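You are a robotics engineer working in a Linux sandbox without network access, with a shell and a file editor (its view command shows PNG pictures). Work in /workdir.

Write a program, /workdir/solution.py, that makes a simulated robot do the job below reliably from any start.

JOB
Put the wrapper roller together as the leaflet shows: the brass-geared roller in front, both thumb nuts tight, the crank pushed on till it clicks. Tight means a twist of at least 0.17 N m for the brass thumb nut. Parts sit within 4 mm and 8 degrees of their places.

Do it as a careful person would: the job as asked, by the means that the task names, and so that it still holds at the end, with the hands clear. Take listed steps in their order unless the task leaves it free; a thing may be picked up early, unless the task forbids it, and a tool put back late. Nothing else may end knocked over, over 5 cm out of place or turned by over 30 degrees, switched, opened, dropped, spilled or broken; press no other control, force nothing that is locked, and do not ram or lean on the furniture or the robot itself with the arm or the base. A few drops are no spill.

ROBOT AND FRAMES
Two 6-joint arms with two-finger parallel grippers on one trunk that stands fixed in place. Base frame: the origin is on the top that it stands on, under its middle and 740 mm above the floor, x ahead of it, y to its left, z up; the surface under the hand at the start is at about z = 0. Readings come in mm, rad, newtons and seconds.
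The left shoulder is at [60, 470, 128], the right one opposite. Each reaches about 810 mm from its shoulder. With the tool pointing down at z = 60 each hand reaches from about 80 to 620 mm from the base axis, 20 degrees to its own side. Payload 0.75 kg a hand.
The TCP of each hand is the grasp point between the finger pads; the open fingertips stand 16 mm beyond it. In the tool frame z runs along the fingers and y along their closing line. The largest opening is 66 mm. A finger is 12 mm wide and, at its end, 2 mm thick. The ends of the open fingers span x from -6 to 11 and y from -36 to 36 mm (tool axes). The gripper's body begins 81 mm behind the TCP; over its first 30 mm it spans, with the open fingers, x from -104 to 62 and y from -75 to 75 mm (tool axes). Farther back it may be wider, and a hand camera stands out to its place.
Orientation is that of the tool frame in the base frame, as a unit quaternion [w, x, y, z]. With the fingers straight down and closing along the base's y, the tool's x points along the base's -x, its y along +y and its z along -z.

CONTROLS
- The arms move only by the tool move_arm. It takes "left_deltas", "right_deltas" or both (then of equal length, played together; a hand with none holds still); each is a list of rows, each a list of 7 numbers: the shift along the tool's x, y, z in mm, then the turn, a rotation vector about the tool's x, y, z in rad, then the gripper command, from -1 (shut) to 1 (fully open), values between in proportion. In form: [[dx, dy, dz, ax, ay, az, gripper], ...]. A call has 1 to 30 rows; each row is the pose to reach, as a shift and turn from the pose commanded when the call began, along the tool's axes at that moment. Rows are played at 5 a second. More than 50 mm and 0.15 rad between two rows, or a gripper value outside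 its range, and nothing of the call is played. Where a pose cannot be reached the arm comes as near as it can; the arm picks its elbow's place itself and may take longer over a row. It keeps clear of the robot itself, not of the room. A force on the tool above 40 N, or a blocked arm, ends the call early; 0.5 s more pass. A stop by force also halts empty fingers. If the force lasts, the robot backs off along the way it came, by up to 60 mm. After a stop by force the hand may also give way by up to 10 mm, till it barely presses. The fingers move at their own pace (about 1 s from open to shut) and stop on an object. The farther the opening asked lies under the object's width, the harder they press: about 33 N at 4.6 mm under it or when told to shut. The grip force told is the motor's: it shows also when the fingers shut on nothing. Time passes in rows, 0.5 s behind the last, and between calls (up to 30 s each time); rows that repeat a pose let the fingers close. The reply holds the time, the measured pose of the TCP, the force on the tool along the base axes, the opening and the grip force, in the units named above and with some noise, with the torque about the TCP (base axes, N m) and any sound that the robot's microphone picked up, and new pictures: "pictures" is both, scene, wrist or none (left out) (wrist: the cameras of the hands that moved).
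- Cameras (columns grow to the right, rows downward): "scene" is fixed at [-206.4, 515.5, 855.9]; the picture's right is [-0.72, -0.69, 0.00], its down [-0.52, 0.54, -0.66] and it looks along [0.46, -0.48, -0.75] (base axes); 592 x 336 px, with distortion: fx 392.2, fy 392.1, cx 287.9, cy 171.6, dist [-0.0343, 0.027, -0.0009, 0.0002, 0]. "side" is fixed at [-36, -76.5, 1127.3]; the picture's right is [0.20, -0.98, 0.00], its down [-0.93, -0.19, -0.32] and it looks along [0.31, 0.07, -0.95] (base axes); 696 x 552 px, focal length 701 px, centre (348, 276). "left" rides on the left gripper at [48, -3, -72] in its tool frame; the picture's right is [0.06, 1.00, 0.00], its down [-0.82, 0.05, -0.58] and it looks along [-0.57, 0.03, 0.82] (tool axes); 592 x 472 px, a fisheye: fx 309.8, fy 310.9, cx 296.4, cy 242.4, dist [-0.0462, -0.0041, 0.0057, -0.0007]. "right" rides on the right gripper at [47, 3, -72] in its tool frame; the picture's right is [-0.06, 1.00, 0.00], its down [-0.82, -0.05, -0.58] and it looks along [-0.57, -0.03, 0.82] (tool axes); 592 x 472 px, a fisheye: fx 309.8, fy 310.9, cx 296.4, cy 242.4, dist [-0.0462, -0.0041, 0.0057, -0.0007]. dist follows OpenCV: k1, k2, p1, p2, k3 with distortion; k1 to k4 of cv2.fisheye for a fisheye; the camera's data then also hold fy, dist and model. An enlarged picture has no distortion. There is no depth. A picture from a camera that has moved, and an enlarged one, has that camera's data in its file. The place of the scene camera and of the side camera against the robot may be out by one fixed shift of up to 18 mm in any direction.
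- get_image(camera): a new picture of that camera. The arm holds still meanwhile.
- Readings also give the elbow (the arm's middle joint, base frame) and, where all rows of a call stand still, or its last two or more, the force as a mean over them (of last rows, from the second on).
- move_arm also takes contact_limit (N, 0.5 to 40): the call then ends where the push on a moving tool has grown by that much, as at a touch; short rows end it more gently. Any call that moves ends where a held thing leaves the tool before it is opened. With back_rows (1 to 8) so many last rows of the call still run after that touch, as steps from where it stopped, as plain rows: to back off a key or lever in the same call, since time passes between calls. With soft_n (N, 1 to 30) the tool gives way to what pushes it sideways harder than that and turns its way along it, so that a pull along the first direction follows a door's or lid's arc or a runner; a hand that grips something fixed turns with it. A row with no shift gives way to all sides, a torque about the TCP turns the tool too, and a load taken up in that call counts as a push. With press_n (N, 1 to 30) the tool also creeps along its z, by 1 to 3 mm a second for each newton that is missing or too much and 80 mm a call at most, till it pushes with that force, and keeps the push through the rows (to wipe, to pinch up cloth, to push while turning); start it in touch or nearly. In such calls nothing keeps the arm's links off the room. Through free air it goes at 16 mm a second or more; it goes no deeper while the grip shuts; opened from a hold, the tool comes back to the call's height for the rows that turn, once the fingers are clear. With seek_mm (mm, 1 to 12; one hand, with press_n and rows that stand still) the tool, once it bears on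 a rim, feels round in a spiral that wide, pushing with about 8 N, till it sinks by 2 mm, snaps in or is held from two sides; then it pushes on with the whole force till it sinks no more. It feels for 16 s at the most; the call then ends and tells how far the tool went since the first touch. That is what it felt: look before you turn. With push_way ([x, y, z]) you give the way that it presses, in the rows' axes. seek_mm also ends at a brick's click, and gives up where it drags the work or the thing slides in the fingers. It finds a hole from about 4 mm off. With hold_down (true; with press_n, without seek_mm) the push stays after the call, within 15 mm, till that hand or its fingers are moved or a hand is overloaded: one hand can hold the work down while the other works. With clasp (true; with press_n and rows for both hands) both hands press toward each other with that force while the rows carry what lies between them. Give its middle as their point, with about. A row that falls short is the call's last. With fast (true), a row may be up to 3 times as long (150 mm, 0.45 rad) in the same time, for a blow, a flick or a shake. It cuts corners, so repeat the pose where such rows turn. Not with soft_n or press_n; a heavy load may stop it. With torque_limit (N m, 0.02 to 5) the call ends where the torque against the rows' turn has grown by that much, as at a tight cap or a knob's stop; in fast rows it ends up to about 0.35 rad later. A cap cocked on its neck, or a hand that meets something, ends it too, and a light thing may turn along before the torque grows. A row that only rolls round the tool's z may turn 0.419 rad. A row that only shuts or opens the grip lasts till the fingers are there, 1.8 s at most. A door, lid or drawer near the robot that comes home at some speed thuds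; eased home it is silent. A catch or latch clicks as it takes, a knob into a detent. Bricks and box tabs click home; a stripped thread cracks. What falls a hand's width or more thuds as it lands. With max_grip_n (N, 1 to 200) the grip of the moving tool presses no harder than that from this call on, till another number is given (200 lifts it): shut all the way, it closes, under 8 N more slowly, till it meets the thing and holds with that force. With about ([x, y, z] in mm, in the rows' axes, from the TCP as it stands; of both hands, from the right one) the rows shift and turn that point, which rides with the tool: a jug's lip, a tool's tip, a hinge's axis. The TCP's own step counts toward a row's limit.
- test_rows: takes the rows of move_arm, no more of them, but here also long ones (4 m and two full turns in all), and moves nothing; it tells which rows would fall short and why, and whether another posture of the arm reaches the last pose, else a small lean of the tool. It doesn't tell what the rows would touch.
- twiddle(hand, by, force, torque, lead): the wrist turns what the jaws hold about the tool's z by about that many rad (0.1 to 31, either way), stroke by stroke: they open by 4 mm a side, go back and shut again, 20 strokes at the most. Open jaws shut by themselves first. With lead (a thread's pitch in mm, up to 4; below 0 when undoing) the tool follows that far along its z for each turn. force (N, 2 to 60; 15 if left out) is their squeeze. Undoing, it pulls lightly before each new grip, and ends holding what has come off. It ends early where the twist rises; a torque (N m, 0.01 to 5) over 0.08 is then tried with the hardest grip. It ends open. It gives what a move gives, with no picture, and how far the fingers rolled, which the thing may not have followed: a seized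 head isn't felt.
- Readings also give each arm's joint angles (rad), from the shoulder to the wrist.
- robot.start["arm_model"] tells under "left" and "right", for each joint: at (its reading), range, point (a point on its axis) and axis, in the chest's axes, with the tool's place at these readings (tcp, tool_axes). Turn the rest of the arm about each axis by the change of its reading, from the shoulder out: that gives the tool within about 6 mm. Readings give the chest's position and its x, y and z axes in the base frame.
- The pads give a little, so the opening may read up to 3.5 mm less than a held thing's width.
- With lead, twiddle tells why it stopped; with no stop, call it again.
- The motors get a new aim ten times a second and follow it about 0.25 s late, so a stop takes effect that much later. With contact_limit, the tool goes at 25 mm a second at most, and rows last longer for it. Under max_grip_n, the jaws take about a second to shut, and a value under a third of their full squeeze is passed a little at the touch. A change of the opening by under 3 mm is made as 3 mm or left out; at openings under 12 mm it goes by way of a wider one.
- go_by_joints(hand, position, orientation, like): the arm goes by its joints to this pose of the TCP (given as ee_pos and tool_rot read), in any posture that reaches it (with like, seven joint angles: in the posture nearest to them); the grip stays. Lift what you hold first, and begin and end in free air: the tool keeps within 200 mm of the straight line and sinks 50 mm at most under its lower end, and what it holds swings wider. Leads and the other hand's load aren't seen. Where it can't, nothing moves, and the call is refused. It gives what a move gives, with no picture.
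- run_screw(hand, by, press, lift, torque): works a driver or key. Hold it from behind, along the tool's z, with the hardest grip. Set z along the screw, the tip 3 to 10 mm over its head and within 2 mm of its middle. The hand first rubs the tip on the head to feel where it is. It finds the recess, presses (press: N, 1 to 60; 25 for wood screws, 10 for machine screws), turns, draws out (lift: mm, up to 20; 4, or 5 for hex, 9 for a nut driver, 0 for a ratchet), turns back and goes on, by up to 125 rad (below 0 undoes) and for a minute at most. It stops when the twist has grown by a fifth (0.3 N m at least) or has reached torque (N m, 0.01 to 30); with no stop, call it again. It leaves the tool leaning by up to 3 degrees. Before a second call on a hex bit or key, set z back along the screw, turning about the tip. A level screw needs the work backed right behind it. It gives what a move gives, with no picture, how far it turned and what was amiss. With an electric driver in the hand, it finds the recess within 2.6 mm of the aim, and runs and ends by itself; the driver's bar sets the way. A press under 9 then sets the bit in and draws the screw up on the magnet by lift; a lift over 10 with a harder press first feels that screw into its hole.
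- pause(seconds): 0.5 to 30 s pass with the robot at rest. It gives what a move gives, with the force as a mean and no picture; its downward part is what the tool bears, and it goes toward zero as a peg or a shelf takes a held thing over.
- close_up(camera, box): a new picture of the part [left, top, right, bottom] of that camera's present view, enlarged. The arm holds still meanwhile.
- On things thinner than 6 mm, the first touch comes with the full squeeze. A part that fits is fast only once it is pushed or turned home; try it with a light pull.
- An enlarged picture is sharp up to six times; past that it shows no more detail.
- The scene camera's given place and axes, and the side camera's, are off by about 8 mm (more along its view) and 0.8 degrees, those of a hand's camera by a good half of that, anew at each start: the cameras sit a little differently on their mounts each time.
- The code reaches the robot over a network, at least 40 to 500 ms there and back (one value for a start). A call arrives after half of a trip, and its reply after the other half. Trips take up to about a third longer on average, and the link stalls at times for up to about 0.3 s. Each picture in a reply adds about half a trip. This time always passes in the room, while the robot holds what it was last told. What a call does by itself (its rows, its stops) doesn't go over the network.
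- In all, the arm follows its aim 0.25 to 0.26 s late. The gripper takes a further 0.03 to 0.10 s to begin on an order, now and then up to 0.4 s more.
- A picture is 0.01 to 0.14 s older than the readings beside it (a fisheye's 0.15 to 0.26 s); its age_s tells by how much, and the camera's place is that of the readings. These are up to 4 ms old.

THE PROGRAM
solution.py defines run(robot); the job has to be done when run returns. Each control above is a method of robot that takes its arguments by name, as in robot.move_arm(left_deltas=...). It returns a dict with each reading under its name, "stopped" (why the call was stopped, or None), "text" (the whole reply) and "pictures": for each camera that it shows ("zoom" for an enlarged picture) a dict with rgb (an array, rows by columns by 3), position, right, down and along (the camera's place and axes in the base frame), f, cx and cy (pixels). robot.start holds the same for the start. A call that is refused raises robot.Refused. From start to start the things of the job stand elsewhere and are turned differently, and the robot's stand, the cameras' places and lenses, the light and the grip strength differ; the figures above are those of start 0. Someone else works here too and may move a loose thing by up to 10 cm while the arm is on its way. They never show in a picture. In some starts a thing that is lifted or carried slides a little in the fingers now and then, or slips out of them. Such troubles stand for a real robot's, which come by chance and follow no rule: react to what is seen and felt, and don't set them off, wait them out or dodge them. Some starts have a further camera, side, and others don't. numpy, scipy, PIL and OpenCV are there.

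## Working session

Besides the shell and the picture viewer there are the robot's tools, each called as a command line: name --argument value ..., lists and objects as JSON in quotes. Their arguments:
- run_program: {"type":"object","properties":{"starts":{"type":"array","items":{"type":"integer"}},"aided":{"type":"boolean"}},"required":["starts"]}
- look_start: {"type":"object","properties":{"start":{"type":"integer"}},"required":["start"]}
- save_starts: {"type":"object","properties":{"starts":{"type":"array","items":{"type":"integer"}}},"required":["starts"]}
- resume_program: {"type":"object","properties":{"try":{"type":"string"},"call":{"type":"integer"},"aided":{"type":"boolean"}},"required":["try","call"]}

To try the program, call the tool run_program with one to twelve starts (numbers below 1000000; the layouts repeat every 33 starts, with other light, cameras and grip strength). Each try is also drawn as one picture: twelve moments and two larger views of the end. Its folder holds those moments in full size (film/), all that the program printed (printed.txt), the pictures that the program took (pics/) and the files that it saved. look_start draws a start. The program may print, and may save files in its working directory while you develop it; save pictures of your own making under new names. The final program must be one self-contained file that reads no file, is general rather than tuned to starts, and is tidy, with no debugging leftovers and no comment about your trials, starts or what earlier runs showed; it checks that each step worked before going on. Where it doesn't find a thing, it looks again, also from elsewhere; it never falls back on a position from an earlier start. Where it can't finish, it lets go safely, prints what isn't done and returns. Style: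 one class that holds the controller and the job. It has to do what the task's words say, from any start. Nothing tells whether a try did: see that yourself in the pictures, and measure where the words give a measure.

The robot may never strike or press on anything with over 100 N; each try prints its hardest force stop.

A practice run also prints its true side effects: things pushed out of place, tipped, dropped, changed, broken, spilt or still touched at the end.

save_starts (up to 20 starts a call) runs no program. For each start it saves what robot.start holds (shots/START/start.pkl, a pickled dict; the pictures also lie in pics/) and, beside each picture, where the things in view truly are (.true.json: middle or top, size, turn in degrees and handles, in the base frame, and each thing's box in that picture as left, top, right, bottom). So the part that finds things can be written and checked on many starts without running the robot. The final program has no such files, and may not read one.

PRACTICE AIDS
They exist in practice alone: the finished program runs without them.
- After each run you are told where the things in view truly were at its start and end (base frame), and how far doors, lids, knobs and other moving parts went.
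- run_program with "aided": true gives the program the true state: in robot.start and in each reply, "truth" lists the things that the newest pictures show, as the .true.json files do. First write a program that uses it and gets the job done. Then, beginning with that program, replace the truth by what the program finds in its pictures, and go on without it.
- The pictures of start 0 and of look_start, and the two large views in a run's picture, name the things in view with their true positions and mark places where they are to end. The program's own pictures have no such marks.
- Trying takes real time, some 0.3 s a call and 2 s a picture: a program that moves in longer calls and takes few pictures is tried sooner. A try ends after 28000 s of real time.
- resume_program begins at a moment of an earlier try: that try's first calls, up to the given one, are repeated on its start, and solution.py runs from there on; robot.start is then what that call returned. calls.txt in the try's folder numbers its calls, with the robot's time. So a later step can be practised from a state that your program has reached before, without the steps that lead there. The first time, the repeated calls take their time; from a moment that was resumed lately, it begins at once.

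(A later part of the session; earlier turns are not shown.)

```bash
cd /workdir && for r in runs/043_start138 runs/043_start150 runs/043_start148 runs/041_start146 runs/041_start147; do echo == $r; grep -nE "PLAN bar|DELIVER bar|ends|left at bar|short|PLAN idler|PLAN drive" $r/log.txt | cut -c1-260 | head -24; done
```

```text
== runs/043_start138
125:  76  116   short -0.45 T[1, 0, 35] yaw -90 tilt 1 frame [415.0, 14.0] -90
133:  86  127 PLAN bar [497.7 -398.7 24.4 -2.1 0.5 172.8] right 0.80 open 32 to [460.8 -1.4 105.0 -0.0 -0.0 -179.9] 0 22
135:  92  144   ends 0.14 0.27
144:  99  153 DELIVER bar right 0.06 to [460.8 -1.4 105.0 -0.0 -0.0 -179.9] 0 22
147: 106  167   ends 0.46 -4.17
152: 115  177   ends 0.48 -1.56
165: 128  191   short 6.93 T[38, -3, 105] yaw 90 tilt 2 T[142, -356, 15] yaw 96 tilt 0 frame [415.0, 14.0] -90
167: 135  198   left at bar free 0.85 [38.4 -3.5 105.7 0.2 0.5 179.9] seat 0.85 216 [38.4 -3.6 105.2 0.1 0.3 179.9] T[38, -4, 105] yaw 90 tilt 0 T[142, -356, 15] yaw 96 tilt 0 frame [415.0, 14.0] -90
168: 135  198   ends 0.51 2.43
171: 135  198 PLAN bar [565.1 -365.9 15.7 0.5 -0.1 6.6] right 1.03 open 32 to [384.4 -1.7 105.0 0.0 0.0 0.2] 0 22
173: 140  212   ends 0.07 6.89
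177: 140  212 PLAN bar [565.3 -358.4 14.7 0.6 1.0 6.2] right 1.23 open 32 to [384.4 -1.7 105.0 0.0 0.0 0.2] 0 22
179: 143  216   ends 0.12 -0.03
188: 150  224 DELIVER bar right 0.50 to [384.4 -1.7 105.0 0.0 0.0 0.2] 0 22
191: 156  236   ends 0.39 1.27
196: 162  242   ends 0.37 -1.85
209: 174  254   short 5.97 T[38, -4, 105] yaw 90 tilt 0 T[-38, -1, 105] yaw 90 tilt 1 frame [415.0, 14.0] -90
211: 181  261   left at bar free 0.91 [-37.8 -1.3 106.2 -0.2 -0.8 -0.1] seat 0.91 219 [-38.0 -1.8 105.2 -0.2 -0.0 -0.1] T[38, -4, 105] yaw 90 tilt 0 T[-38, -2, 105] yaw 90 tilt 0 frame [415.0, 14.0] -90
212: 181  261   ends 0.46 -0.51
215: 181  261 PLAN idler [426.3 284.9 25.8 -0.2 -6.0 -0.7] left 1.86 open 54 to [437.7 -1.1 98.0 0.0 -30.0 0.0] 21 44
242: 211  309   short -0.87 T[16, 6, 121] yaw -1 tilt 90 frame [415.0, 14.0] -90
247: 218  315 PLAN drive roller [497.3 284.7 25.8 0.8 -5.7 0.3] left 3.19 open 54 to [407.0 -0.7 98.0 0.0 15.0 -0.0] 27 44
265: 240  355   short 0.96 T[-15, -5, 125] yaw -178 tilt 90 frame [415.0, 14.0] -90
300: 289  422   short 1.07 T[-288, -63, 15] yaw -2 tilt 0 T[0, 90, 119] yaw -90 tilt 0 frame [415.0, 14.0] -90
== runs/043_start150
124:  77  119   short 0.41 T[1, 0, 33] yaw -90 tilt 0 frame [415.0, 14.0] -90
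132:  87  129 PLAN bar [466.6 -291.5 22.7 0.1 -2.5 -0.3] right 0.75 open 32 to [451.0 -2.0 105.0 0.0 0.0 -0.2] 0 22
134:  93  147   ends 0.39 -0.50
142: 100  156 DELIVER bar right 0.00 to [451.0 -2.0 105.0 0.0 0.0 -0.2] 0 22
145: 106  168   ends 0.46 2.77
150: 111  173   ends 0.46 0.79
164: 128  192   short 3.28 T[100, -290, 23] yaw -90 tilt 0 T[38, -3, 105] yaw -90 tilt 0 frame [415.0, 14.0] -90
166: 135  198   left at bar free 0.87 [38.5 -2.4 107.8 -0.0 -0.5 0.0] seat 0.89 217 [38.3 -3.5 105.4 -0.1 0.1 0.0] T[100, -290, 23] yaw -90 tilt 0 T[38, -4, 105] yaw -90 tilt 0 frame [415.0, 14.0] -90
167: 135  198   ends 0.51 -2.20
170: 135  198 PLAN bar [511.5 -291.7 23.0 0.0 -1.8 -0.2] right 0.88 open 32 to [374.5 -1.7 105.0 0.0 0.0 -0.1] 0 22
172: 140  210   ends 0.22 -0.82
180: 145  217 DELIVER bar right 0.50 to [374.5 -1.7 105.0 0.0 0.0 -0.1] 0 22
183: 151  227   ends 0.40 1.02
188: 161  239   ends 0.46 -0.27
204: 174  251   short 2.27 T[-38, -1, 105] yaw -90 tilt 0 T[38, -4, 105] yaw -90 tilt 0 frame [415.0, 14.0] -90
206: 181  257   left at bar free 0.90 [-38.5 -2.3 106.3 -0.1 -0.1 -0.0] seat 0.91 218 [-38.6 -2.8 105.3 -0.1 -0.0 -0.0] T[-38, -3, 105] yaw -90 tilt 0 T[38, -4, 105] yaw -90 tilt 0 frame [415.0, 14.0] -90
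207: 181  257   ends 0.46 -1.58
210: 181  257 PLAN idler [418.0 284.7 25.3 0.1 -5.5 -0.8] left 1.87 open 54 to [427.6 -0.9 98.0 -0.1 -30.0 -0.2] 21 44
229: 203  299   short -0.98 T[16, 8, 120] yaw 1 tilt 91 frame [415.0, 14.0] -90
234: 210  305 PLAN drive roller [488.4 284.2 26.0 0.9 -5.6 -0.1] left 3.21 open 54 to [396.7 -0.6 98.0 0.0 15.0 -0.4] 27 44
258: 238  353   short 0.74 T[-15, -5, 126] yaw -179 tilt 90 frame [415.0, 14.0] -90
291: 281  417   short 3.29 T[0, 90, 121] yaw 90 tilt 1 T[-289, 109, 15] yaw 166 tilt 0 frame [415.0, 14.0] -90
319: 320  474   short 4.50 T[0, 90, 119] yaw 90 tilt 0 T[0, -89, 122] yaw 90 tilt 1 frame [415.0, 14.0] -90
436: 388  579   short 1.30 T[0, -90, 148] yaw -73 tilt 0 T[-123, -191, 17] yaw 34 tilt 0 frame [415.0, 14.0] -90
== runs/043_start148
125:  76  158   short 0.13 T[1, 1, 35] yaw -91 tilt 2 frame [415.0, -36.0] -90
133:  87  173 PLAN bar [472.4 -337.6 22.8 -0.1 -2.3 0.4] right 0.51 open 32 to [376.3 -49.1 105.0 0.0 0.0 0.4] 0 22
135:  92  190   ends 0.11 -0.52
143:  98  201 DELIVER bar right 0.50 to [376.3 -49.1 105.0 0.0 0.0 0.4] 0 22
146: 104  216   ends 0.58 1.47
151: 110  225   ends 0.54 -0.30
164: 120  240   short 0.94 T[100, -290, 23] yaw -90 tilt 0 T[-38, -2, 105] yaw -90 tilt 1 frame [415.0, -36.0] -90
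166: 127  249   left at bar free 0.88 [-39.0 -1.4 106.0 0.1 0.2 0.4] seat 0.89 196 [-39.0 -1.4 105.7 0.1 0.1 0.4] T[100, -290, 23] yaw -90 tilt 0 T[-38, -2, 105] yaw -90 tilt 0 frame [415.0, -36.0] -90
167: 127  249   ends 0.46 -0.23
170: 127  249 PLAN bar [517.3 -337.1 22.9 -0.1 -1.5 0.4] right 0.48 open 32 to [452.7 -48.2 105.0 0.0 0.0 0.5] 0 22
172: 132  265   ends 0.22 -0.14
181: 138  275 DELIVER bar right 0.10 to [452.7 -48.2 105.0 0.0 0.0 0.5] 0 22
184: 143  286   ends 0.46 2.26
189: 147  292   ends 0.44 0.41
203: 158  308   short 3.83 T[38, -3, 105] yaw -90 tilt 1 T[-38, -2, 105] yaw -90 tilt 0 frame [415.0, -36.0] -90
205: 165  317   left at bar free 0.90 [38.3 -2.5 105.2 -0.4 0.3 0.0] seat 0.88 218 [38.4 -2.5 105.1 -0.2 0.0 0.0] T[38, -3, 105] yaw -90 tilt 0 T[-38, -2, 105] yaw -90 tilt 0 frame [415.0, -36.0] -90
206: 165  317   ends 0.53 -1.23
209: 165  317 PLAN idler [416.4 238.7 26.0 0.0 -5.8 0.2] left 2.34 open 54 to [430.1 -47.5 98.0 0.1 -30.0 0.4] 24 44
231: 195  382   short -0.65 T[16, 5, 120] yaw -2 tilt 89 frame [415.0, -36.0] -90
236: 201  389 PLAN drive roller [487.0 239.3 25.9 0.4 -5.1 0.7] left 3.49 open 54 to [399.4 -48.0 98.0 -0.1 15.0 0.5] 27 44
257: 228  447   short -0.40 T[-14, -4, 123] yaw 180 tilt 90 frame [415.0, -36.0] -90
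287: 264  512   short 2.46 T[-198, 164, 19] yaw -52 tilt 15 T[0, 89, 120] yaw -90 tilt 1 frame [415.0, -36.0] -90
321: 308  593   short 2.34 T[0, -89, 120] yaw -90 tilt 1 T[0, 91, 119] yaw -90 tilt 0 frame [415.0, -36.0] -90
370: 352  674   short 0.99 T[-137, -19, 17] yaw 7 tilt 0 T[0, -90, 148] yaw 130 tilt 0 frame [415.0, -36.0] -90
== runs/041_start146
123:  76  125   short 0.84 T[1, 1, 35] yaw 90 tilt 1 frame [415.0, 14.0] -90
131:  86  138 PLAN bar [464.9 -293.4 22.7 -0.0 -2.2 -0.6] right 0.75 open 32 to [451.0 -3.6 105.0 0.0 0.0 -0.5] 0 22
140:  98  164 DELIVER bar right 0.00 to [451.0 -3.6 105.0 0.0 0.0 -0.5] 0 22
162: 124  197   short 2.13 T[100, -290, 23] yaw -90 tilt 0 T[38, 0, 105] yaw -90 tilt 1 frame [415.0, 14.0] -90
164: 131  203   left at bar free 0.86 [38.6 -1.2 104.3 0.0 -0.1 -0.2] seat 0.86 189 [38.6 -1.0 104.5 -0.1 0.0 -0.2] T[100, -290, 23] yaw -90 tilt 0 T[38, 0, 105] yaw -90 tilt 0 frame [415.0, 14.0] -90
167: 131  203 PLAN bar [509.8 -293.9 22.8 0.1 -1.6 -0.6] right 0.88 open 32 to [374.4 -3.0 105.0 0.0 0.0 -0.5] 0 22
176: 143  230 DELIVER bar right 0.50 to [374.3 -3.0 105.0 0.0 0.0 -0.5] 0 22
199: 170  264   short 2.01 T[-37, -1, 105] yaw -90 tilt 0 T[38, 0, 105] yaw -90 tilt 0 frame [415.0, 14.0] -90
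201: 177  271   left at bar free 0.88 [-41.5 -2.9 105.0 -0.1 13.3 -0.2] seat 0.96 152 [-37.9 -1.0 104.9 0.2 -0.4 -0.1] T[-38, -1, 105] yaw -90 tilt 0 T[38, 0, 105] yaw -90 tilt 0 frame [415.0, 14.0] -90
204: 177  271 PLAN idler [419.3 283.5 25.5 -0.2 5.6 -1.4] left 1.80 open 54 to [427.6 -2.4 98.0 -0.2 -30.0 -0.6] 21 44
209: 182  288 PLAN idler [420.5 285.0 24.8 -0.6 -5.8 -0.4] left 1.80 open 54 to [427.6 -2.4 98.0 -0.2 -30.0 -0.6] 21 44
214: 185  293 PLAN idler [420.1 285.2 23.4 0.5 6.0 -1.0] left 1.80 open 54 to [427.6 -2.4 98.0 -0.2 -30.0 -0.6] 21 44
219: 188  299 PLAN idler [420.7 285.0 24.8 -0.5 -5.6 -0.5] left 1.80 open 54 to [427.6 -2.4 98.0 -0.2 -30.0 -0.6] 21 44
224: 191  304 PLAN idler [420.0 285.0 23.9 0.2 5.7 -1.2] left 1.80 open 54 to [427.6 -2.4 98.0 -0.2 -30.0 -0.6] 21 44
229: 194  310 PLAN idler [420.7 285.1 24.8 -0.6 -5.7 -0.5] left 1.80 open 54 to [427.6 -2.4 98.0 -0.2 -30.0 -0.6] 21 44
234: 197  315 PLAN idler [419.7 285.0 23.7 0.4 5.9 -1.1] left 1.80 open 54 to [427.6 -2.4 98.0 -0.2 -30.0 -0.6] 21 44
239: 200  321 PLAN idler [420.7 284.8 25.0 -0.5 -5.7 -0.6] left 1.80 open 54 to [427.6 -2.4 98.0 -0.2 -30.0 -0.6] 21 44
244: 203  326 PLAN idler [419.7 284.9 24.0 0.1 5.8 -1.2] left 1.80 open 54 to [427.6 -2.4 98.0 -0.2 -30.0 -0.6] 21 44
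249: 206  332 PLAN idler [420.7 284.9 24.9 -0.4 -5.4 -0.6] left 1.80 open 54 to [427.6 -2.4 98.0 -0.2 -30.0 -0.6] 21 44
273: 235  374   short 0.78 T[16, 7, 119] yaw 0 tilt 90 frame [415.0, 14.0] -90
278: 241  381 PLAN drive roller [490.3 282.5 25.3 0.6 -5.9 -0.5] left 3.28 open 54 to [396.8 -2.0 98.0 0.1 15.0 -0.5] 27 44
298: 264  427   short -1.17 T[-15, -4, 123] yaw -179 tilt 90 frame [415.0, 14.0] -90
328: 306  495   short 0.73 T[0, 91, 119] yaw -90 tilt 0 T[-273, -40, 15] yaw -166 tilt 0 frame [415.0, 14.0] -90
361: 348  560   short 0.96 T[0, 91, 119] yaw -90 tilt 0 T[0, -90, 119] yaw -90 tilt 0 frame [415.0, 14.0] -90
== runs/041_start147
124:  81  138   short -0.35 T[1, -1, 33] yaw -90 tilt 1 frame [365.0, -36.0] -90
132:  92  150 PLAN bar [464.3 -342.0 22.0 0.1 -2.4 0.1] right 0.34 open 32 to [401.4 -52.8 105.0 -0.0 -0.0 -180.0] 0 22
142: 103  175 DELIVER bar right 0.00 to [401.6 -52.6 105.0 -0.0 -0.0 -179.9] 0 22
162: 129  216   short 0.85 T[38, -1, 105] yaw 90 tilt 2 T[-94, -401, 23] yaw -94 tilt 0 frame [365.0, -36.0] -90
164: 136  224   left at bar free 0.61 [43.5 -1.2 98.8 -0.7 6.6 175.4] seat 0.80 183 [37.8 -0.8 104.7 0.4 -0.2 -179.9] T[38, -1, 105] yaw 90 tilt 0 T[-94, -401, 23] yaw -94 tilt 0 frame [365.0, -36.0] -90
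167: 136  224 PLAN bar [269.6 -452.3 22.9 -0.8 0.0 175.8] right 0.50 open 32 to [325.4 -52.7 105.0 0.0 0.0 0.0] 0 22
176: 146  245 DELIVER bar right 0.50 to [325.3 -52.5 105.0 0.0 0.0 0.0] 0 22
199: 175  289   short 1.65 T[38, -1, 105] yaw 90 tilt 0 T[-38, -2, 105] yaw 90 tilt 1 frame [365.0, -36.0] -90
201: 182  296   left at bar free 0.90 [-38.5 -2.3 105.3 -0.1 1.3 -0.1] seat 0.90 166 [-38.1 -1.9 105.3 -0.1 0.1 -0.1] T[38, -1, 105] yaw 90 tilt 0 T[-38, -3, 105] yaw 90 tilt 0 frame [365.0, -36.0] -90
204: 182  296 PLAN idler [367.3 234.4 25.6 0.1 -5.9 -0.6] left 2.18 open 54 to [379.3 -51.4 98.0 0.1 -30.0 0.2] 21 44
229: 213  349   short -2.05 T[16, 6, 117] yaw -1 tilt 90 frame [365.0, -36.0] -90
234: 220  355 PLAN drive roller [437.9 234.3 25.8 0.6 -6.1 0.0] left 3.22 open 54 to [348.1 -51.4 98.0 -0.0 15.0 0.0] 27 44
253: 247  410   short -0.42 T[-16, -4, 124] yaw -177 tilt 89 frame [365.0, -36.0] -90
286: 294  480   short 4.56 T[-249, -130, 15] yaw 168 tilt 0 T[0, 90, 122] yaw 90 tilt 2 frame [365.0, -36.0] -90
317: 336  545   short 0.81 T[0, -90, 119] yaw 90 tilt 0 T[0, 90, 119] yaw 90 tilt 0 frame [365.0, -36.0] -90
358: 366  599   short 0.86 T[0, -90, 148] yaw 52 tilt 0 T[-140, -155, 17] yaw -90 tilt 0 frame [365.0, -36.0] -90
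430: 459  790   short 1.65 T[0, -90, 142] yaw 28 tilt 0 T[0, 90, 148] yaw 14 tilt 0 frame [365.0, -36.0] -90
483: 561  995   short 0.45 T[-135, 1, 58] yaw 0 tilt 0 frame [365.0, -36.0] -90
513: 608 1076   short 0.31 T[1, 118, 83] yaw -90 tilt 4 frame [365.0, -36.0] -90
555: 659 1152   short 1.98 T[0, 1, 135] yaw -90 tilt 1 frame [365.0, -36.0] -90
586: 701 1213   short -0.35 T[5, -146, 78] yaw 0 tilt 90 frame [365.0, -36.0] -90
```

```bash
cd /workdir && sed -n 142,168p runs/043_start150/log.txt | cut -c1-220; sed -n 140,165p runs/041_start146/log.txt | cut -c1-220
```

```text
 100  156 DELIVER bar right 0.00 to [451.0 -2.0 105.0 0.0 0.0 -0.2] 0 22
 101  160   lookout 64 1.87
 106  168   study r105 [-1.0 1.6 1.6 0.3 -0.1 0.2] l106 [-0.7 -1.3 1.0 0.0 -0.3 -0.3] f:0.94/286 b:0.97/210
 106  168   ends 0.46 2.77
 106  168   study r105 [-1.0 1.5 1.6 0.2 -0.1 0.1] l106 [-0.6 -1.2 1.0 0.0 -0.3 -0.3] f:0.96/278 b:0.97/210 bar:0.93/249
 106  168   hold [3.4 0.1 -1.0 -0.1 0.1 0.1] 6.90 at [39.5 3.2 142.8 0.1 0.5 -0.3] T[100, -290, 23] yaw -90 tilt 0 T[39, 2, 141] yaw -90 tilt 0 frame [415.0, 14.0] -90
 108  172   align 5.16 0.93
 111  173   study r110 [-0.4 0.0 -0.0 0.1 -0.0 0.1] l111 [-0.2 -0.2 0.0 0.0 -0.0 0.0] f:0.96/278 b:0.96/211
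 111  173   ends 0.46 0.79
 111  173   study r110 [-0.4 0.0 -0.0 0.1 -0.0 0.1] l111 [-0.2 -0.2 0.1 0.0 -0.0 -0.0] f:0.96/274 b:0.96/211 bar:0.90/248
 111  173   hold [0.9 0.1 -0.1 -0.1 0.2 -0.0] 6.90 at [37.9 0.3 144.2 0.0 -0.2 -0.4] T[100, -290, 23] yaw -90 tilt 0 T[37, -2, 142] yaw -90 tilt 1 frame [415.0, 14.0] -90
 118  184   align 1.69 1.48
 119  185     step 36.10 [-0.59 0.41 3.38] [0.24 -0.51 0.00] [4.40 4.80 2.00]
 120  186     step 31.10 [0.43 0.84 1.67] [0.59 -0.72 0.00] [2.80 2.80 2.60]
 121  186     step 26.10 [0.19 -0.25 1.09] [0.40 -1.15 0.00] [5.90 7.20 2.00]
 122  187     step 21.10 [0.06 -1.56 -0.69] [0.40 -1.15 0.00] [-3.70 -3.60 -0.40]
 123  188     step 16.10 [0.62 -0.46 0.89] [0.39 -0.37 0.00] [1.30 2.20 2.40]
 124  189     step 11.10 [0.37 0.02 1.88] [0.09 -0.15 0.00] [2.10 1.20 3.10]
 125  190     step 6.10 [1.02 0.02 2.50] [0.09 -0.15 0.00] [0.40 1.90 2.90]
 126  191     step 1.10 [1.00 0.28 2.25] [-0.42 -0.17 -0.00] [0.90 2.20 3.50]
 127  192     step -1.76 [0.93 0.39 5.12] [-0.92 -0.33 -0.00] [8.50 8.10 6.70]
 128  192     step -4.63 [0.87 0.40 7.89] [-1.41 -0.55 -0.00] [7.70 6.90 6.70]
 128  192   short 3.28 T[100, -290, 23] yaw -90 tilt 0 T[38, -3, 105] yaw -90 tilt 0 frame [415.0, 14.0] -90
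 135  198   study r134 [0.4 0.7 0.4 0.1 -0.1 0.1] l135 [-0.1 0.1 0.1 -0.0 -0.0 -0.0] f:0.97/326 b:0.97/251
 135  198   left at bar free 0.87 [38.5 -2.4 107.8 -0.0 -0.5 0.0] seat 0.89 217 [38.3 -3.5 105.4 -0.1 0.1 0.0] T[100, -290, 23] yaw -90 tilt 0 T[38, -4, 105] yaw -90 tilt 0 frame [415.0, 14.0] -90
 135  198   ends 0.51 -2.20
 135  198   study r134 [0.4 0.6 0.5 0.1 -0.0 0.0] l135 [-0.0 0.0 0.0 -0.0 -0.0 -0.1] f:0.98/327 b:0.97/251 bar:0.89/216
  98  164 DELIVER bar right 0.00 to [451.0 -3.6 105.0 0.0 0.0 -0.5] 0 22
  99  168   lookout 64 1.70
 104  176   study r103 [-1.5 2.5 1.8 0.4 -0.1 0.2] l104 [-1.8 1.2 0.7 0.5 -0.3 -0.2] f:0.97/294 b:0.93/134
 104  176   study r103 [-1.6 2.3 1.9 0.4 -0.0 0.3] l104 [-1.8 1.2 0.6 0.4 -0.3 -0.2] f:0.98/295 b:0.94/134 bar:0.86/219
 104  176   hold [2.4 0.3 -1.1 0.2 -1.2 0.1] 6.90 at [38.9 1.3 142.0 -1.4 1.0 0.0] T[100, -290, 23] yaw -90 tilt 0 T[38, 2, 141] yaw -90 tilt 1 frame [415.0, 14.0] -90
 108  182   align 4.02 0.88
 111  184   study r110 [0.2 0.0 0.0 0.1 0.0 0.0] l111 [-0.1 0.0 0.2 0.0 0.0 -0.0] f:0.96/304 b:0.94/135
 111  184   study r110 [0.1 0.0 0.1 0.1 0.1 0.0] l111 [-0.0 0.1 0.2 0.0 -0.0 -0.0] f:0.96/303 b:0.94/135 bar:0.89/220
 111  184   hold [0.2 -0.1 0.5 0.2 0.2 0.1] 6.90 at [35.6 -0.9 142.6 0.0 0.6 0.2] T[100, -290, 23] yaw -90 tilt 0 T[35, -1, 141] yaw -90 tilt 1 frame [415.0, 14.0] -90
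 112  186   align 3.40 0.65
 113  187     step 36.01 [-0.61 0.50 1.44] [0.00 0.00 0.00] [0.10 0.60 1.70]
 114  187     step 31.01 [0.04 0.62 -1.45] [0.33 -0.25 0.00] [2.50 2.60 2.70]
 115  188     step 26.01 [0.41 0.08 -1.16] [0.33 -0.57 0.00] [6.70 6.10 0.40]
 116  189     step 21.01 [0.51 0.60 1.54] [0.13 -0.61 0.00] [-2.20 -0.20 0.80]
 117  190     step 16.01 [0.26 0.42 0.41] [-0.10 -0.93 -0.00] [6.50 5.60 0.00]
 118  191     step 11.01 [0.19 -0.31 1.28] [-0.21 -1.15 -0.00] [0.60 0.90 1.90]
 119  192     step 6.01 [0.48 -0.10 1.28] [-0.21 -1.15 -0.00] [1.20 0.70 2.10]
 120  193     step 1.01 [0.22 -0.44 1.61] [-0.46 -1.11 -0.00] [3.10 2.80 4.20]
 121  194     step -1.13 [0.41 -0.37 3.66] [-0.57 -0.90 -0.00] [1.60 0.40 3.70]
 122  195     step -3.16 [0.48 0.46 5.60] [-0.80 -0.73 -0.00] [0.90 1.00 7.10]
 123  196     step -5.10 [0.51 1.04 7.12] [-1.06 -0.99 -0.00] [6.00 5.80 5.50]
 124  197     step -6.63 [0.43 0.95 8.76] [-1.33 -1.57 -0.00] [10.00 7.90 1.90]
 124  197   short 2.13 T[100, -290, 23] yaw -90 tilt 0 T[38, 0, 105] yaw -90 tilt 1 frame [415.0, 14.0] -90
 131  203   study r130 [0.4 0.1 0.1 0.1 -0.1 -0.1] l131 [-0.1 0.1 0.0 -0.0 -0.0 -0.0] f:0.97/328 b:0.94/170
 131  203   left at bar free 0.86 [38.6 -1.2 104.3 0.0 -0.1 -0.2] seat 0.86 189 [38.6 -1.0 104.5 -0.1 0.0 -0.2] T[100, -290, 23] yaw -90 tilt 0 T[38, 0, 105] yaw -90 tilt 0 frame [415.0, 14.0] -90
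 131  203   study r130 [0.4 0.1 0.1 0.0 -0.1 -0.1] l131 [-0.1 0.1 0.0 -0.0 -0.0 -0.0] f:0.98/328 b:0.94/170 bar:0.86/186
```

```bash
cd /workdir && cat src/c_vision.py src/c_wsearch.py
```

```text
# ---------------------------------------------------------------- pictures

def ramp(value, low, high):
    return np.clip((value - low) / (high - low), 0, 1)


def likeness(colour, rgb):
    """How well pixels suit a part's colour, from 0 to 1."""
    r, g, b = np.moveaxis(np.asarray(rgb, np.float32), -1, 0)
    top = np.maximum(np.maximum(r, g), b)
    if colour == 'red':
        return ramp((r - np.maximum(g, b)) / (r + 12), 0.17, 0.33) * ramp((g - b) / (r + 12), 0.36, 0.22)
    if colour == 'blue':
        return ramp((b - r) / (b + 12), 0.27, 0.42) * ramp((b - g) / (b + 12), 0.05, 0.15)
    if colour == 'yellow':
        return ramp((np.minimum(r, g) - b) / (top + 12), 0.27, 0.42)
    if colour == 'green':
        return ramp((g - np.maximum(r, b)) / (g + 12), 0.05, 0.13) * ramp(b / (g + 1), 0.3, 0.45)
    if colour == 'pale':
        return ramp((top - np.minimum(np.minimum(r, g), b)) / (top + 12), 0.33, 0.2)
    if colour == 'dark':
        return ramp(top, 90, 55) * ramp(top - np.minimum(np.minimum(r, g), b), 30, 15)
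    if colour == 'grey':
        return ramp(top, 135, 95) * ramp(top - np.minimum(np.minimum(r, g), b), 36, 20)
    return np.ones_like(r)


def pixels(view, points):
    """Where points in the camera's own axes show in its picture."""
    x, y, z = np.moveaxis(points, -1, 0)
    k = view.dist
    if view.model == 'fisheye':
        radius = np.hypot(x, y) + 1e-9
        angle = np.arctan2(radius, z)
        scale = angle * np.polyval([k[3], k[2], k[1], k[0], 1], np.minimum(angle, 1.6) ** 2) / radius
        x, y = x * scale, y * scale
    else:
        x, y = x / np.maximum(z, 1e-3), y / np.maximum(z, 1e-3)
        if view.model == 'radial':
            rr = np.minimum(x * x + y * y, 2)
            scale = np.polyval([k[4], k[1], k[0], 1], rr)
            x, y = (x * scale + 2 * k[2] * x * y + k[3] * (rr + 2 * x * x),
                    y * scale + 2 * k[3] * x * y + k[2] * (rr + 2 * y * y))
    return np.stack([view.f * x + view.cx - 0.5, view.fy * y + view.cy - 0.5], axis=-1)


def in_picture(view, spots, margin=2):
    rows, columns = view.rgb.shape[:2]
    inside = np.all((spots > margin) & (spots < np.array([columns, rows]) - 1 - margin), axis=-1)
    if view.model == 'fisheye':
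        inside &= np.hypot(spots[..., 0] - view.cx, spots[..., 1] - view.cy) < 1.02 * view.f
    return inside


def sample(image, spots):
    spots = np.clip(spots, -1e4, 1e4).astype(np.float32)
    return cv2.remap(image, spots[..., 0], spots[..., 1], cv2.INTER_LINEAR, borderMode=cv2.BORDER_REPLICATE)


def camera_in(picture):
    axes = np.c_[picture['right'], picture['down'], picture['along']]
    return pose(picture['position'], Rotation.from_matrix(axes).as_matrix())


def make_view(picture, carrier, mount=np.eye(4), blinds=()):
    """A picture from a camera that sits at mount on carrier; blinds are (shape, pose on the carrier) pairs."""
    rgb = np.asarray(picture['rgb'])
    return SimpleNamespace(rgb=rgb, soft=cv2.GaussianBlur(rgb.astype(np.float32), (0, 0), 0.7), f=picture['f'],
                           fy=picture.get('fy', picture['f']), cx=picture['cx'], cy=picture['cy'],
                           model=picture.get('model'), dist=picture.get('dist'), carrier=carrier, mount=mount,
                           blinds=blinds, shows=None)


def camera_of(view):
    return view.carrier.pose @ view.mount


def hit_distance(view, rays, things, blinds=True):
    """How far each ray from the camera gets before it meets one of the things or the camera's own hand."""
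    eye = camera_of(view)[:3, 3]
    placed = [(thing.form, thing.pose) for thing in things]
    placed += [(form, view.carrier.pose @ place) for form, place in view.blinds if blinds]
    distance = np.full(len(rays), np.inf)
    for form, place in placed:
        distance = np.minimum(distance, first_hit(form, apply(inverse(place), eye), rays @ place[:3, :3]))
    return distance


def visible_edges(view, thing, others, spacing):
    """The edge points of a thing that a view should show, about spacing pixels apart."""
    form, camera = thing.form, camera_of(view)
    eye = apply(inverse(thing.pose), camera[:3, 3])
    distance = np.linalg.norm(form.points - eye, axis=1)
    rays = (form.points - eye) / distance[:, None]
    front_one, front_two = np.sum(form.one * rays, axis=1) < 0, np.sum(form.two * rays, axis=1) < 0
    outline = front_one != front_two
    across = np.cross(rays, form.along)
    seen_length = np.linalg.norm(across, axis=1) * form.length * view.f / distance
    keep = np.where(form.smooth, outline, front_one | front_two) & (form.rank * spacing < seen_length)
    across = unit(across) * np.where(np.sum(across * (form.one + form.two), axis=1) < 0, -1, 1)[:, None]
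    rays, across = rays @ thing.pose[:3, :3].T, across @ thing.pose[:3, :3].T
    keep[keep] = in_picture(view, pixels(view, rays[keep] @ camera[:3, :3]))
    keep[keep] = hit_distance(view, rays[keep], [thing] + others) > distance[keep] - 0.6
    index = np.flatnonzero(keep)
    beside = unit(rays[index] + across[index] * 3 / view.f)
    free = outline[index] & np.isinf(hit_distance(view, beside, [thing], blinds=False))
    return SimpleNamespace(view=view, thing=thing, index=index, rays=rays[index], across=across[index],
                           distance=distance[index], free=free)


def find_edges(edges, reach):
    """Adds to each edge point the best few steps in colour within reach pixels across it."""
    view, axes = edges.view, camera_of(edges.view)[:3, :3]
    offsets = np.arange(-reach - 3, reach + 4.0)
    rays = (edges.rays[:, None] + edges.across[:, None] * offsets[:, None] / view.f) @ axes
    sideways = (np.cross(edges.rays, edges.across) @ axes)[:, None] * 1.2 / view.f
    spots = pixels(view, rays)
    colours = (sample(view.soft, spots) + sample(view.soft, pixels(view, rays + sideways))
               + sample(view.soft, pixels(view, rays - sideways))) / 3
    change = colours[:, 2:] - colours[:, :-2]
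    grey = change.mean(axis=2, keepdims=True)
    change = np.sqrt(grey[..., 0] ** 2 + 3 * np.sum((change - grey) ** 2, axis=2))
    before, here, after = change[:, 1:-3], change[:, 2:-2], change[:, 3:-1]
    contrast = here / (2.5 + 0.04 * colours[:, 3:-3].mean(axis=2))
    weight = ramp(contrast, 0.6, 3) * (here >= before) * (here > after) * in_picture(view, spots[:, 3:-3])
    colour = edges.thing.form.colour
    like = likeness(colour or 'pale', colours)
    inner, outer = np.maximum(like[:, 1:-5], like[:, :-6]), np.minimum(like[:, 5:-1], like[:, 6:])
    if colour in (None, 'pale'):
        weight *= (inner if colour else 1) * (1 - 0.6 * outer)
    else:
        weight *= inner * np.where(edges.free[:, None], 1 - 0.9 * outer, 0.6)
    fine = 0.5 * (before - after) / np.minimum(before - 2 * here + after, -1e-6)
    best = np.argsort(-weight * (1 - 0.3 * np.abs(offsets[3:-3]) / reach), axis=1)[:, :5]
    edges.weight = np.take_along_axis(weight, best, axis=1)
    edges.offset = np.take_along_axis(offsets[3:-3] + np.clip(fine, -0.5, 0.5), best, axis=1)


def edge_slopes(edges, holder):
    """How far each edge point moves across itself, in pixels, as if it rode on a holder that takes a small step."""
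    points = camera_of(edges.view)[:3, 3] + edges.rays * edges.distance[:, None]
    across = edges.across @ holder.pose[:3, :3]
    lever = np.cross(apply(inverse(holder.pose), points), across)
    return np.c_[across, lever] * (edges.view.f / edges.distance)[:, None]


def belief(holder, mean, covariance, base=None):
    """What is known of a pose beforehand; with base, of the pose as seen from that other holder."""
    return SimpleNamespace(holder=holder, mean=mean, weight=np.linalg.inv(covariance), base=base)


def fit(views, things, beliefs, reaches=(12, 5, 3), screens=(), spacing=5):
    """Moves every holder that has a belief till the things' edges lie on those in the pictures.

    Leaves with each holder its covariance, and with each thing its support, its detail and its ends: the shares of its
    outline, of its other edges and of those across its y axis that were found. The long flanks of a roller mirror their
    surroundings and count for little."""
    holders = list({id(b.holder): b.holder for b in beliefs}.values())
    slot = {id(h): slice(6 * k, 6 * k + 6) for k, h in enumerate(holders)}
    size = 6 * len(holders)
    for reach in reaches:
        known, pull = np.zeros((size, size)), np.zeros(size)
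        for b in beliefs:
            seen = b.holder.pose if b.base is None else inverse(b.base.pose) @ b.holder.pose
            slope = np.zeros((6, size))
            slope[:, slot[id(b.holder)]] = np.eye(6)
            if id(b.base) in slot:
                slope[:, slot[id(b.base)]] = -adjoint(inverse(seen))
            known += slope.T @ b.weight @ slope
            pull -= slope.T @ b.weight @ twist_of(inverse(b.mean) @ seen)
        sets = []
        for view, thing in ((view, thing) for view in views for thing in view.shows or things):
            others = [other for other in (*(view.shows or things), *screens) if other is not thing]
            edges = visible_edges(view, thing, others, spacing)
            if len(edges.index):
                find_edges(edges, reach)
                edges.slope = np.zeros((len(edges.index), size))
                for holder, sign in ((thing, 1), (view.carrier, -1)):
                    if id(holder) in slot:
                        edges.slope[:, slot[id(holder)]] += sign * edge_slopes(edges, holder)
                edges.noise = np.hypot(0.5, 0.25 * view.f / edges.distance)
                sets.append(edges)
        change, told = np.linalg.solve(known, pull), np.zeros((size, size))
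        if sets:
            slope, offset, weight, noise = (np.concatenate([getattr(e, name) for e in sets])
                                            for name in ('slope', 'offset', 'weight', 'noise'))
            change = np.zeros(size)
            for blur in np.geomspace(reach / 2, max(reach / 8, 0.5), 10):
                width = np.hypot(blur, noise)
                vote = weight * np.exp(-0.5 * ((offset - (slope @ change)[:, None]) / width[:, None]) ** 2)
                vote /= vote.sum(axis=1, keepdims=True) + 0.15
                firmness = 0.25 / (noise ** 2 + 0.2 * blur ** 2)
                told = (slope.T * vote.sum(axis=1) * firmness) @ slope
                change = np.linalg.solve(known + told, pull + slope.T @ ((vote * offset).sum(axis=1) * firmness))
        for holder in holders:
            holder.pose = holder.pose @ step(change[slot[id(holder)]])
    covariance = np.linalg.inv(known + told)
    for holder in holders:
        holder.covariance = covariance[slot[id(holder)], slot[id(holder)]]
    for thing in things:
        outline, worth, inner, ends = [], [], [], []
        for e in sets:
            if e.thing is thing:
                miss = np.abs(e.offset - (e.slope @ change)[:, None]) / (1 + e.noise[:, None])
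                e.found = np.max((miss < 1) * np.minimum(1, 3 * e.weight), axis=1)
                outline += list(e.found[e.free])
                worth += list(thing.form.worth[e.index[e.free]])
                inner += list(e.found[~e.free])
                ends += list((e.found * e.weight[:, 0])[np.abs(e.across @ thing.pose[:3, 1]) > 0.25])
        thing.count, thing.support = len(outline), np.dot(outline, worth) / (sum(worth) + 3)
        thing.detail, thing.ends = (sum(inner) + 3) / (len(inner) + 4), sum(ends) / (len(ends) + 4)
    return sets


def refit(views, thing, screens, starts, doubt, good=0.8, reaches=(24, 12, 5, 3), spacing=5):
    """Fits a part alone from one start after another, till so good a share of its outline is found.

    Keeps the first result unless another is clearly better."""
    tried = []
    for start in starts:
        thing.pose = start
        fit(views, [thing], [belief(thing, start, doubt)], reaches, screens, spacing)
        tried.append((thing.support + 0.07 * (not tried), thing.support, thing.detail, thing.count, thing.pose))
        if thing.support > good:
            break
    _, thing.support, thing.detail, thing.count, thing.pose = max(tried, key=lambda one: one[0])


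# ---------------------------------------------------------------- searching the table for a part

CELL, LEVEL, BEARINGS = 2.5, 4.0, 8


def ground(board, points, margin=0):
    """Height of the table or the board under points, as if the board were larger by margin."""
    inside = apply(inverse(board.pose), points)[..., :2]
    return BOARD_TOP * np.all((inside > BOARD.low[:2] - margin) & (inside < BOARD.high[:2] + margin), axis=-1)


def free_range(view, screens):
    """For every fourth pixel of a fisheye picture, how far one sees before the hand or a screen is in the way."""
    rows, columns = view.rgb.shape[:2]
    x, y = np.meshgrid((np.arange(0, columns, 4) + 0.5 - view.cx) / view.f, (np.arange(0, rows, 4) + 0.5 - view.cy) / view.fy)
    angles = np.linspace(0, 1.55, 60)
    radius = np.hypot(x, y) + 1e-9
    angle = np.interp(radius, angles * np.polyval([*view.dist[3::-1], 1], angles ** 2), angles)
    rays = np.dstack([x * np.sin(angle) / radius, y * np.sin(angle) / radius, np.cos(angle)]).reshape(-1, 3)
    distance = hit_distance(view, rays @ camera_of(view)[:3, :3].T, screens).reshape(x.shape)
    return cv2.erode(np.minimum(distance, 2000).astype(np.float32), np.ones((3, 3)))


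def search_area(views, board, low, high, screens=()):
    """A grid on the table that the pictures get laid onto, level by level."""
    grid = np.stack(np.meshgrid(np.arange(low[0], high[0], CELL), np.arange(low[1], high[1], CELL), 0.0, indexing='ij'), -1)
    grid = grid[:, :, 0]
    grid[..., 2] = BOARD_TOP if board is None else cv2.blur(ground(board, grid), (17, 17))
    return SimpleNamespace(views=views, ranges=[free_range(view, screens) for view in views], grid=grid, layers={})


def layer(area, level):
    """Maps of one level over the grid: edges by their bearing, and colours; means over the pictures that see there."""
    if level not in area.layers:
        maps, total = {}, np.full(area.grid.shape[:2], 0.03, np.float32)
        for view, free in zip(area.views, area.ranges):
            points = area.grid + Z * level * LEVEL
            local = apply(inverse(camera_of(view)), points)
            spots, distance = pixels(view, local), np.linalg.norm(local, axis=-1)
            steep = (camera_of(view)[2, 3] - points[..., 2]) / distance
            seen = in_picture(view, spots, 4) & (distance < sample(free, spots / 4))
            weight = (seen * ramp(steep, 0.5, 0.9) * (300 / np.maximum(distance, 200)) ** 2).astype(np.float32)
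            flat = sample(view.soft, spots)
            grey = flat.mean(axis=2, keepdims=True)
            channels = np.dstack([grey, 1.7 * (flat - grey)])
            dx, dy = (cv2.Sobel(channels, cv2.CV_32F, *order) / 4 for order in ((0, 1), (1, 0)))
            cosine, sine = np.sum(dx * dx - dy * dy, axis=2), np.sum(2 * dx * dy, axis=2)
            energy = np.hypot(cosine, sine) + 1e-6
            strength = ramp(np.sqrt(energy) / (2.5 + 0.04 * grey[..., 0]), 0.7, 3.5)
            for k in range(BEARINGS):
                agree = (cosine * np.cos(2 * np.pi * k / BEARINGS) + sine * np.sin(2 * np.pi * k / BEARINGS)) / energy
                maps[k] = maps.get(k, 0.01) + weight * (strength * np.maximum(agree, 0) ** 3).astype(np.float32)
            for colour in ('red', 'blue', 'yellow', 'pale', 'grey'):
                maps[colour] = maps.get(colour, 0.01) + weight * likeness(colour, flat)
            total += weight
        area.layers[level] = {key: np.pad((value / total * 250).astype(np.uint8), 70) for key, value in maps.items()}
    return area.layers[level]


def template(sort, rest):
    """What shows of a resting part from above: points on its upper edges with their bearings, and points by colour."""
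    above = make_view(dict(rgb=np.zeros((400, 400, 3)), f=3000, cx=200, cy=200),
                      SimpleNamespace(pose=pose(3000 * Z, turn(np.pi * X))))
    edges = visible_edges(above, SimpleNamespace(form=sort.form, pose=rest), [], sort.form.radius / 12 + 2)
    upper = np.maximum(sort.form.one[edges.index] @ rest[2, :3], sort.form.two[edges.index] @ rest[2, :3]) > 0.05
    upper &= np.abs(sort.form.along[edges.index] @ rest[2, :3]) < 0.9
    lines = np.c_[apply(rest, sort.form.points[edges.index]), np.arctan2(edges.across[:, 1], edges.across[:, 0])][upper]
    corners = apply(rest, sort.form.corners)
    targets = np.random.default_rng(0).uniform(corners.min(axis=0), corners.max(axis=0), (1500, 3))
    eye = apply(inverse(rest), 3000 * Z)
    rays = unit(apply(inverse(rest), targets) - eye)
    distance = first_hit(sort.form, eye, rays)
    hits = eye + rays[np.isfinite(distance)] * (distance[np.isfinite(distance), None] + 0.1)
    solid = np.maximum.reduceat(hits @ sort.form.planes[:, :3].T + sort.form.planes[:, 3], sort.form.starts, axis=1).argmin(axis=1)
    tint = np.array(sort.tints, object)[solid]
    return lines, {colour: hits[tint == colour][:24] for colour in set(tint) if colour}


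def propped(sort):
    """The poses over level ground that a part may have when it lies on other things or leans against them."""
    found = []
    for rest in sort.rests:
        found += [moved(rest, Z * height) for height in range(8, 136, 8)]
        for axis, extent in zip((Y, X), np.ptp(apply(rest, sort.form.corners), axis=0)):
            stride = min(24 / extent, 0.3)
            for angle, sign in itertools.product(np.arange(stride, 1, stride), BOTH):
                leaning = pose(axes=turn(axis * sign * angle)) @ rest
                found.append(moved(leaning, -Z * lowest(sort.form, leaning)))
    return found


def matches(area, sort, rests):
    """Where, shifted and turned from one of rests, a part's edges and colours suit the maps best, as (score, pose) pairs."""
    rows, columns = area.grid.shape[:2]

    def mean_at(points, keys):
        total = np.zeros((rows, columns), np.uint16)
        for (x, y, z), key in zip(points, keys):
            i, j = 70 + round(x / CELL), 70 + round(y / CELL)
            total += layer(area, round(z / LEVEL))[key][i:i + rows, j:j + columns]
        return total.astype(np.float32) / (250 * len(points))

    found = []
    for rest in rests:
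        lines, tints = template(sort, rest)
        repeats = sum(abs((rest @ flip @ inverse(rest))[2, 2] - 1) < 1e-6 for flip in sort.alike)
        span = 2 * np.pi / repeats
        yaws = np.linspace(0, span, int(np.ceil(span * np.hypot(lines[:, 0], lines[:, 1]).max() / 5)), endpoint=False)
        best, best_yaw = np.zeros((rows, columns), np.float32), np.zeros((rows, columns))
        for yaw in yaws:
            bearings = np.round((lines[:, 3] + yaw) * BEARINGS / np.pi).astype(int) % BEARINGS
            score = mean_at(lines[:, :3] @ turn(Z * yaw).T, bearings)
            for colour, points in tints.items():
                score *= np.sqrt(mean_at(apply(pose(axes=turn(Z * yaw)) @ rest, points), [colour] * len(points)))
            best_yaw[score > best] = yaw
            best = np.maximum(best, score)
        peaks = np.argwhere((best == cv2.dilate(best, np.ones((9, 9)))) & (best > 0.2))
        found += [(best[i, j], pose(area.grid[i, j], turn(Z * best_yaw[i, j])) @ rest) for i, j in peaks]
    return sorted(found, key=lambda match: -match[0])[:400]


def resting(sort, place, board):
    """The one or two ways in which a part comes to rest near place, the more level first, and their covariance."""
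    centre = apply(place, sort.form.centre)
    ups = np.array([(rest @ flip)[2, :3] for rest in sort.rests for flip in sort.alike]) @ place[:3, :3].T
    up, found = ups[ups[:, 2].argmax()], {}
    for margin in (-3, 3):
        axes = turn(unit(np.cross(up, Z)) * np.arccos(min(up[2], 1))) @ place[:3, :3]
        for _ in range(3):
            points = (sort.feet - sort.form.centre) @ axes.T
            height, a, b = linprog(X, -np.c_[np.ones(len(points)), points[:, :2]],
                                   points[:, 2] - ground(board, points + centre, margin),
                                   bounds=[(0, None), (-0.15, 0.15), (-0.15, 0.15)]).x
            axes = turn((b, -a, 0)) @ axes
        found[round(height)] = pose((*centre[:2], height), axes) @ pose(-sort.form.centre)
    to_part = adjoint(inverse(place) @ pose(centre))
    return sorted(found.values(), key=lambda one: -(one @ inverse(place))[2, :3] @ up), to_part @ spread((4, 4, 0.8), (1.2, 1.2, 6)) @ to_part.T


def tumbled(sort, place):
    """A round part's other ways of lying at the same spot."""
    level = (rest for rest in sort.rests if abs(rest[2, :3] @ sort.spin) < 0.5)
    rests = sort.rests + [flip @ rest for rest in level for flip in turns_about(Z, range(24, 360, 24))]
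    floor = apply(place, sort.form.centre) * (1, 1, 0) + Z * lowest(sort.form, place)
    return [moved(rest, floor - apply(rest, sort.form.centre) * (1, 1, 0)) for rest in rests]


def overlaps(form, place, others):
    """Whether, seen from above, the inner part of a convex shape covers that of one of the others."""
    for other, there in others:
        for (one, here), (two, where) in itertools.permutations([(form, place), (other, there)]):
            points = apply(here, one.centre + np.vstack([(one.corners - one.centre) * share for share in (0, 0.35, 0.7)]))
            points[:, 2] = min(apply(where, two.centre)[2], apply(here, one.centre)[2] + 15)
            if depth_in(two, apply(inverse(where), points)).max() > 1:
                return True
    return False


def tint_share(views, thing, screens=()):
    """How well the pictures show a part's colours where its upper side is thought to be."""
    centred = moved(thing.pose, -thing.pose[:3, 3])
    shares = []
    for colour, points in template(thing.sort, centred)[1].items():
        points, votes = apply(thing.pose, points), [np.array([0.5])]
        for view in views:
            local = apply(inverse(camera_of(view)), points)
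            spots = pixels(view, local)
            reach = hit_distance(view, unit(local) @ camera_of(view)[:3, :3].T, [thing, *screens])
            seen = in_picture(view, spots) & (reach > np.linalg.norm(local, axis=1) - 1.5)
            votes.append(likeness(colour, sample(view.soft, spots[None])[0])[seen])
        shares.append(np.concatenate(votes).mean())
    return min(shares, default=1.0)
```

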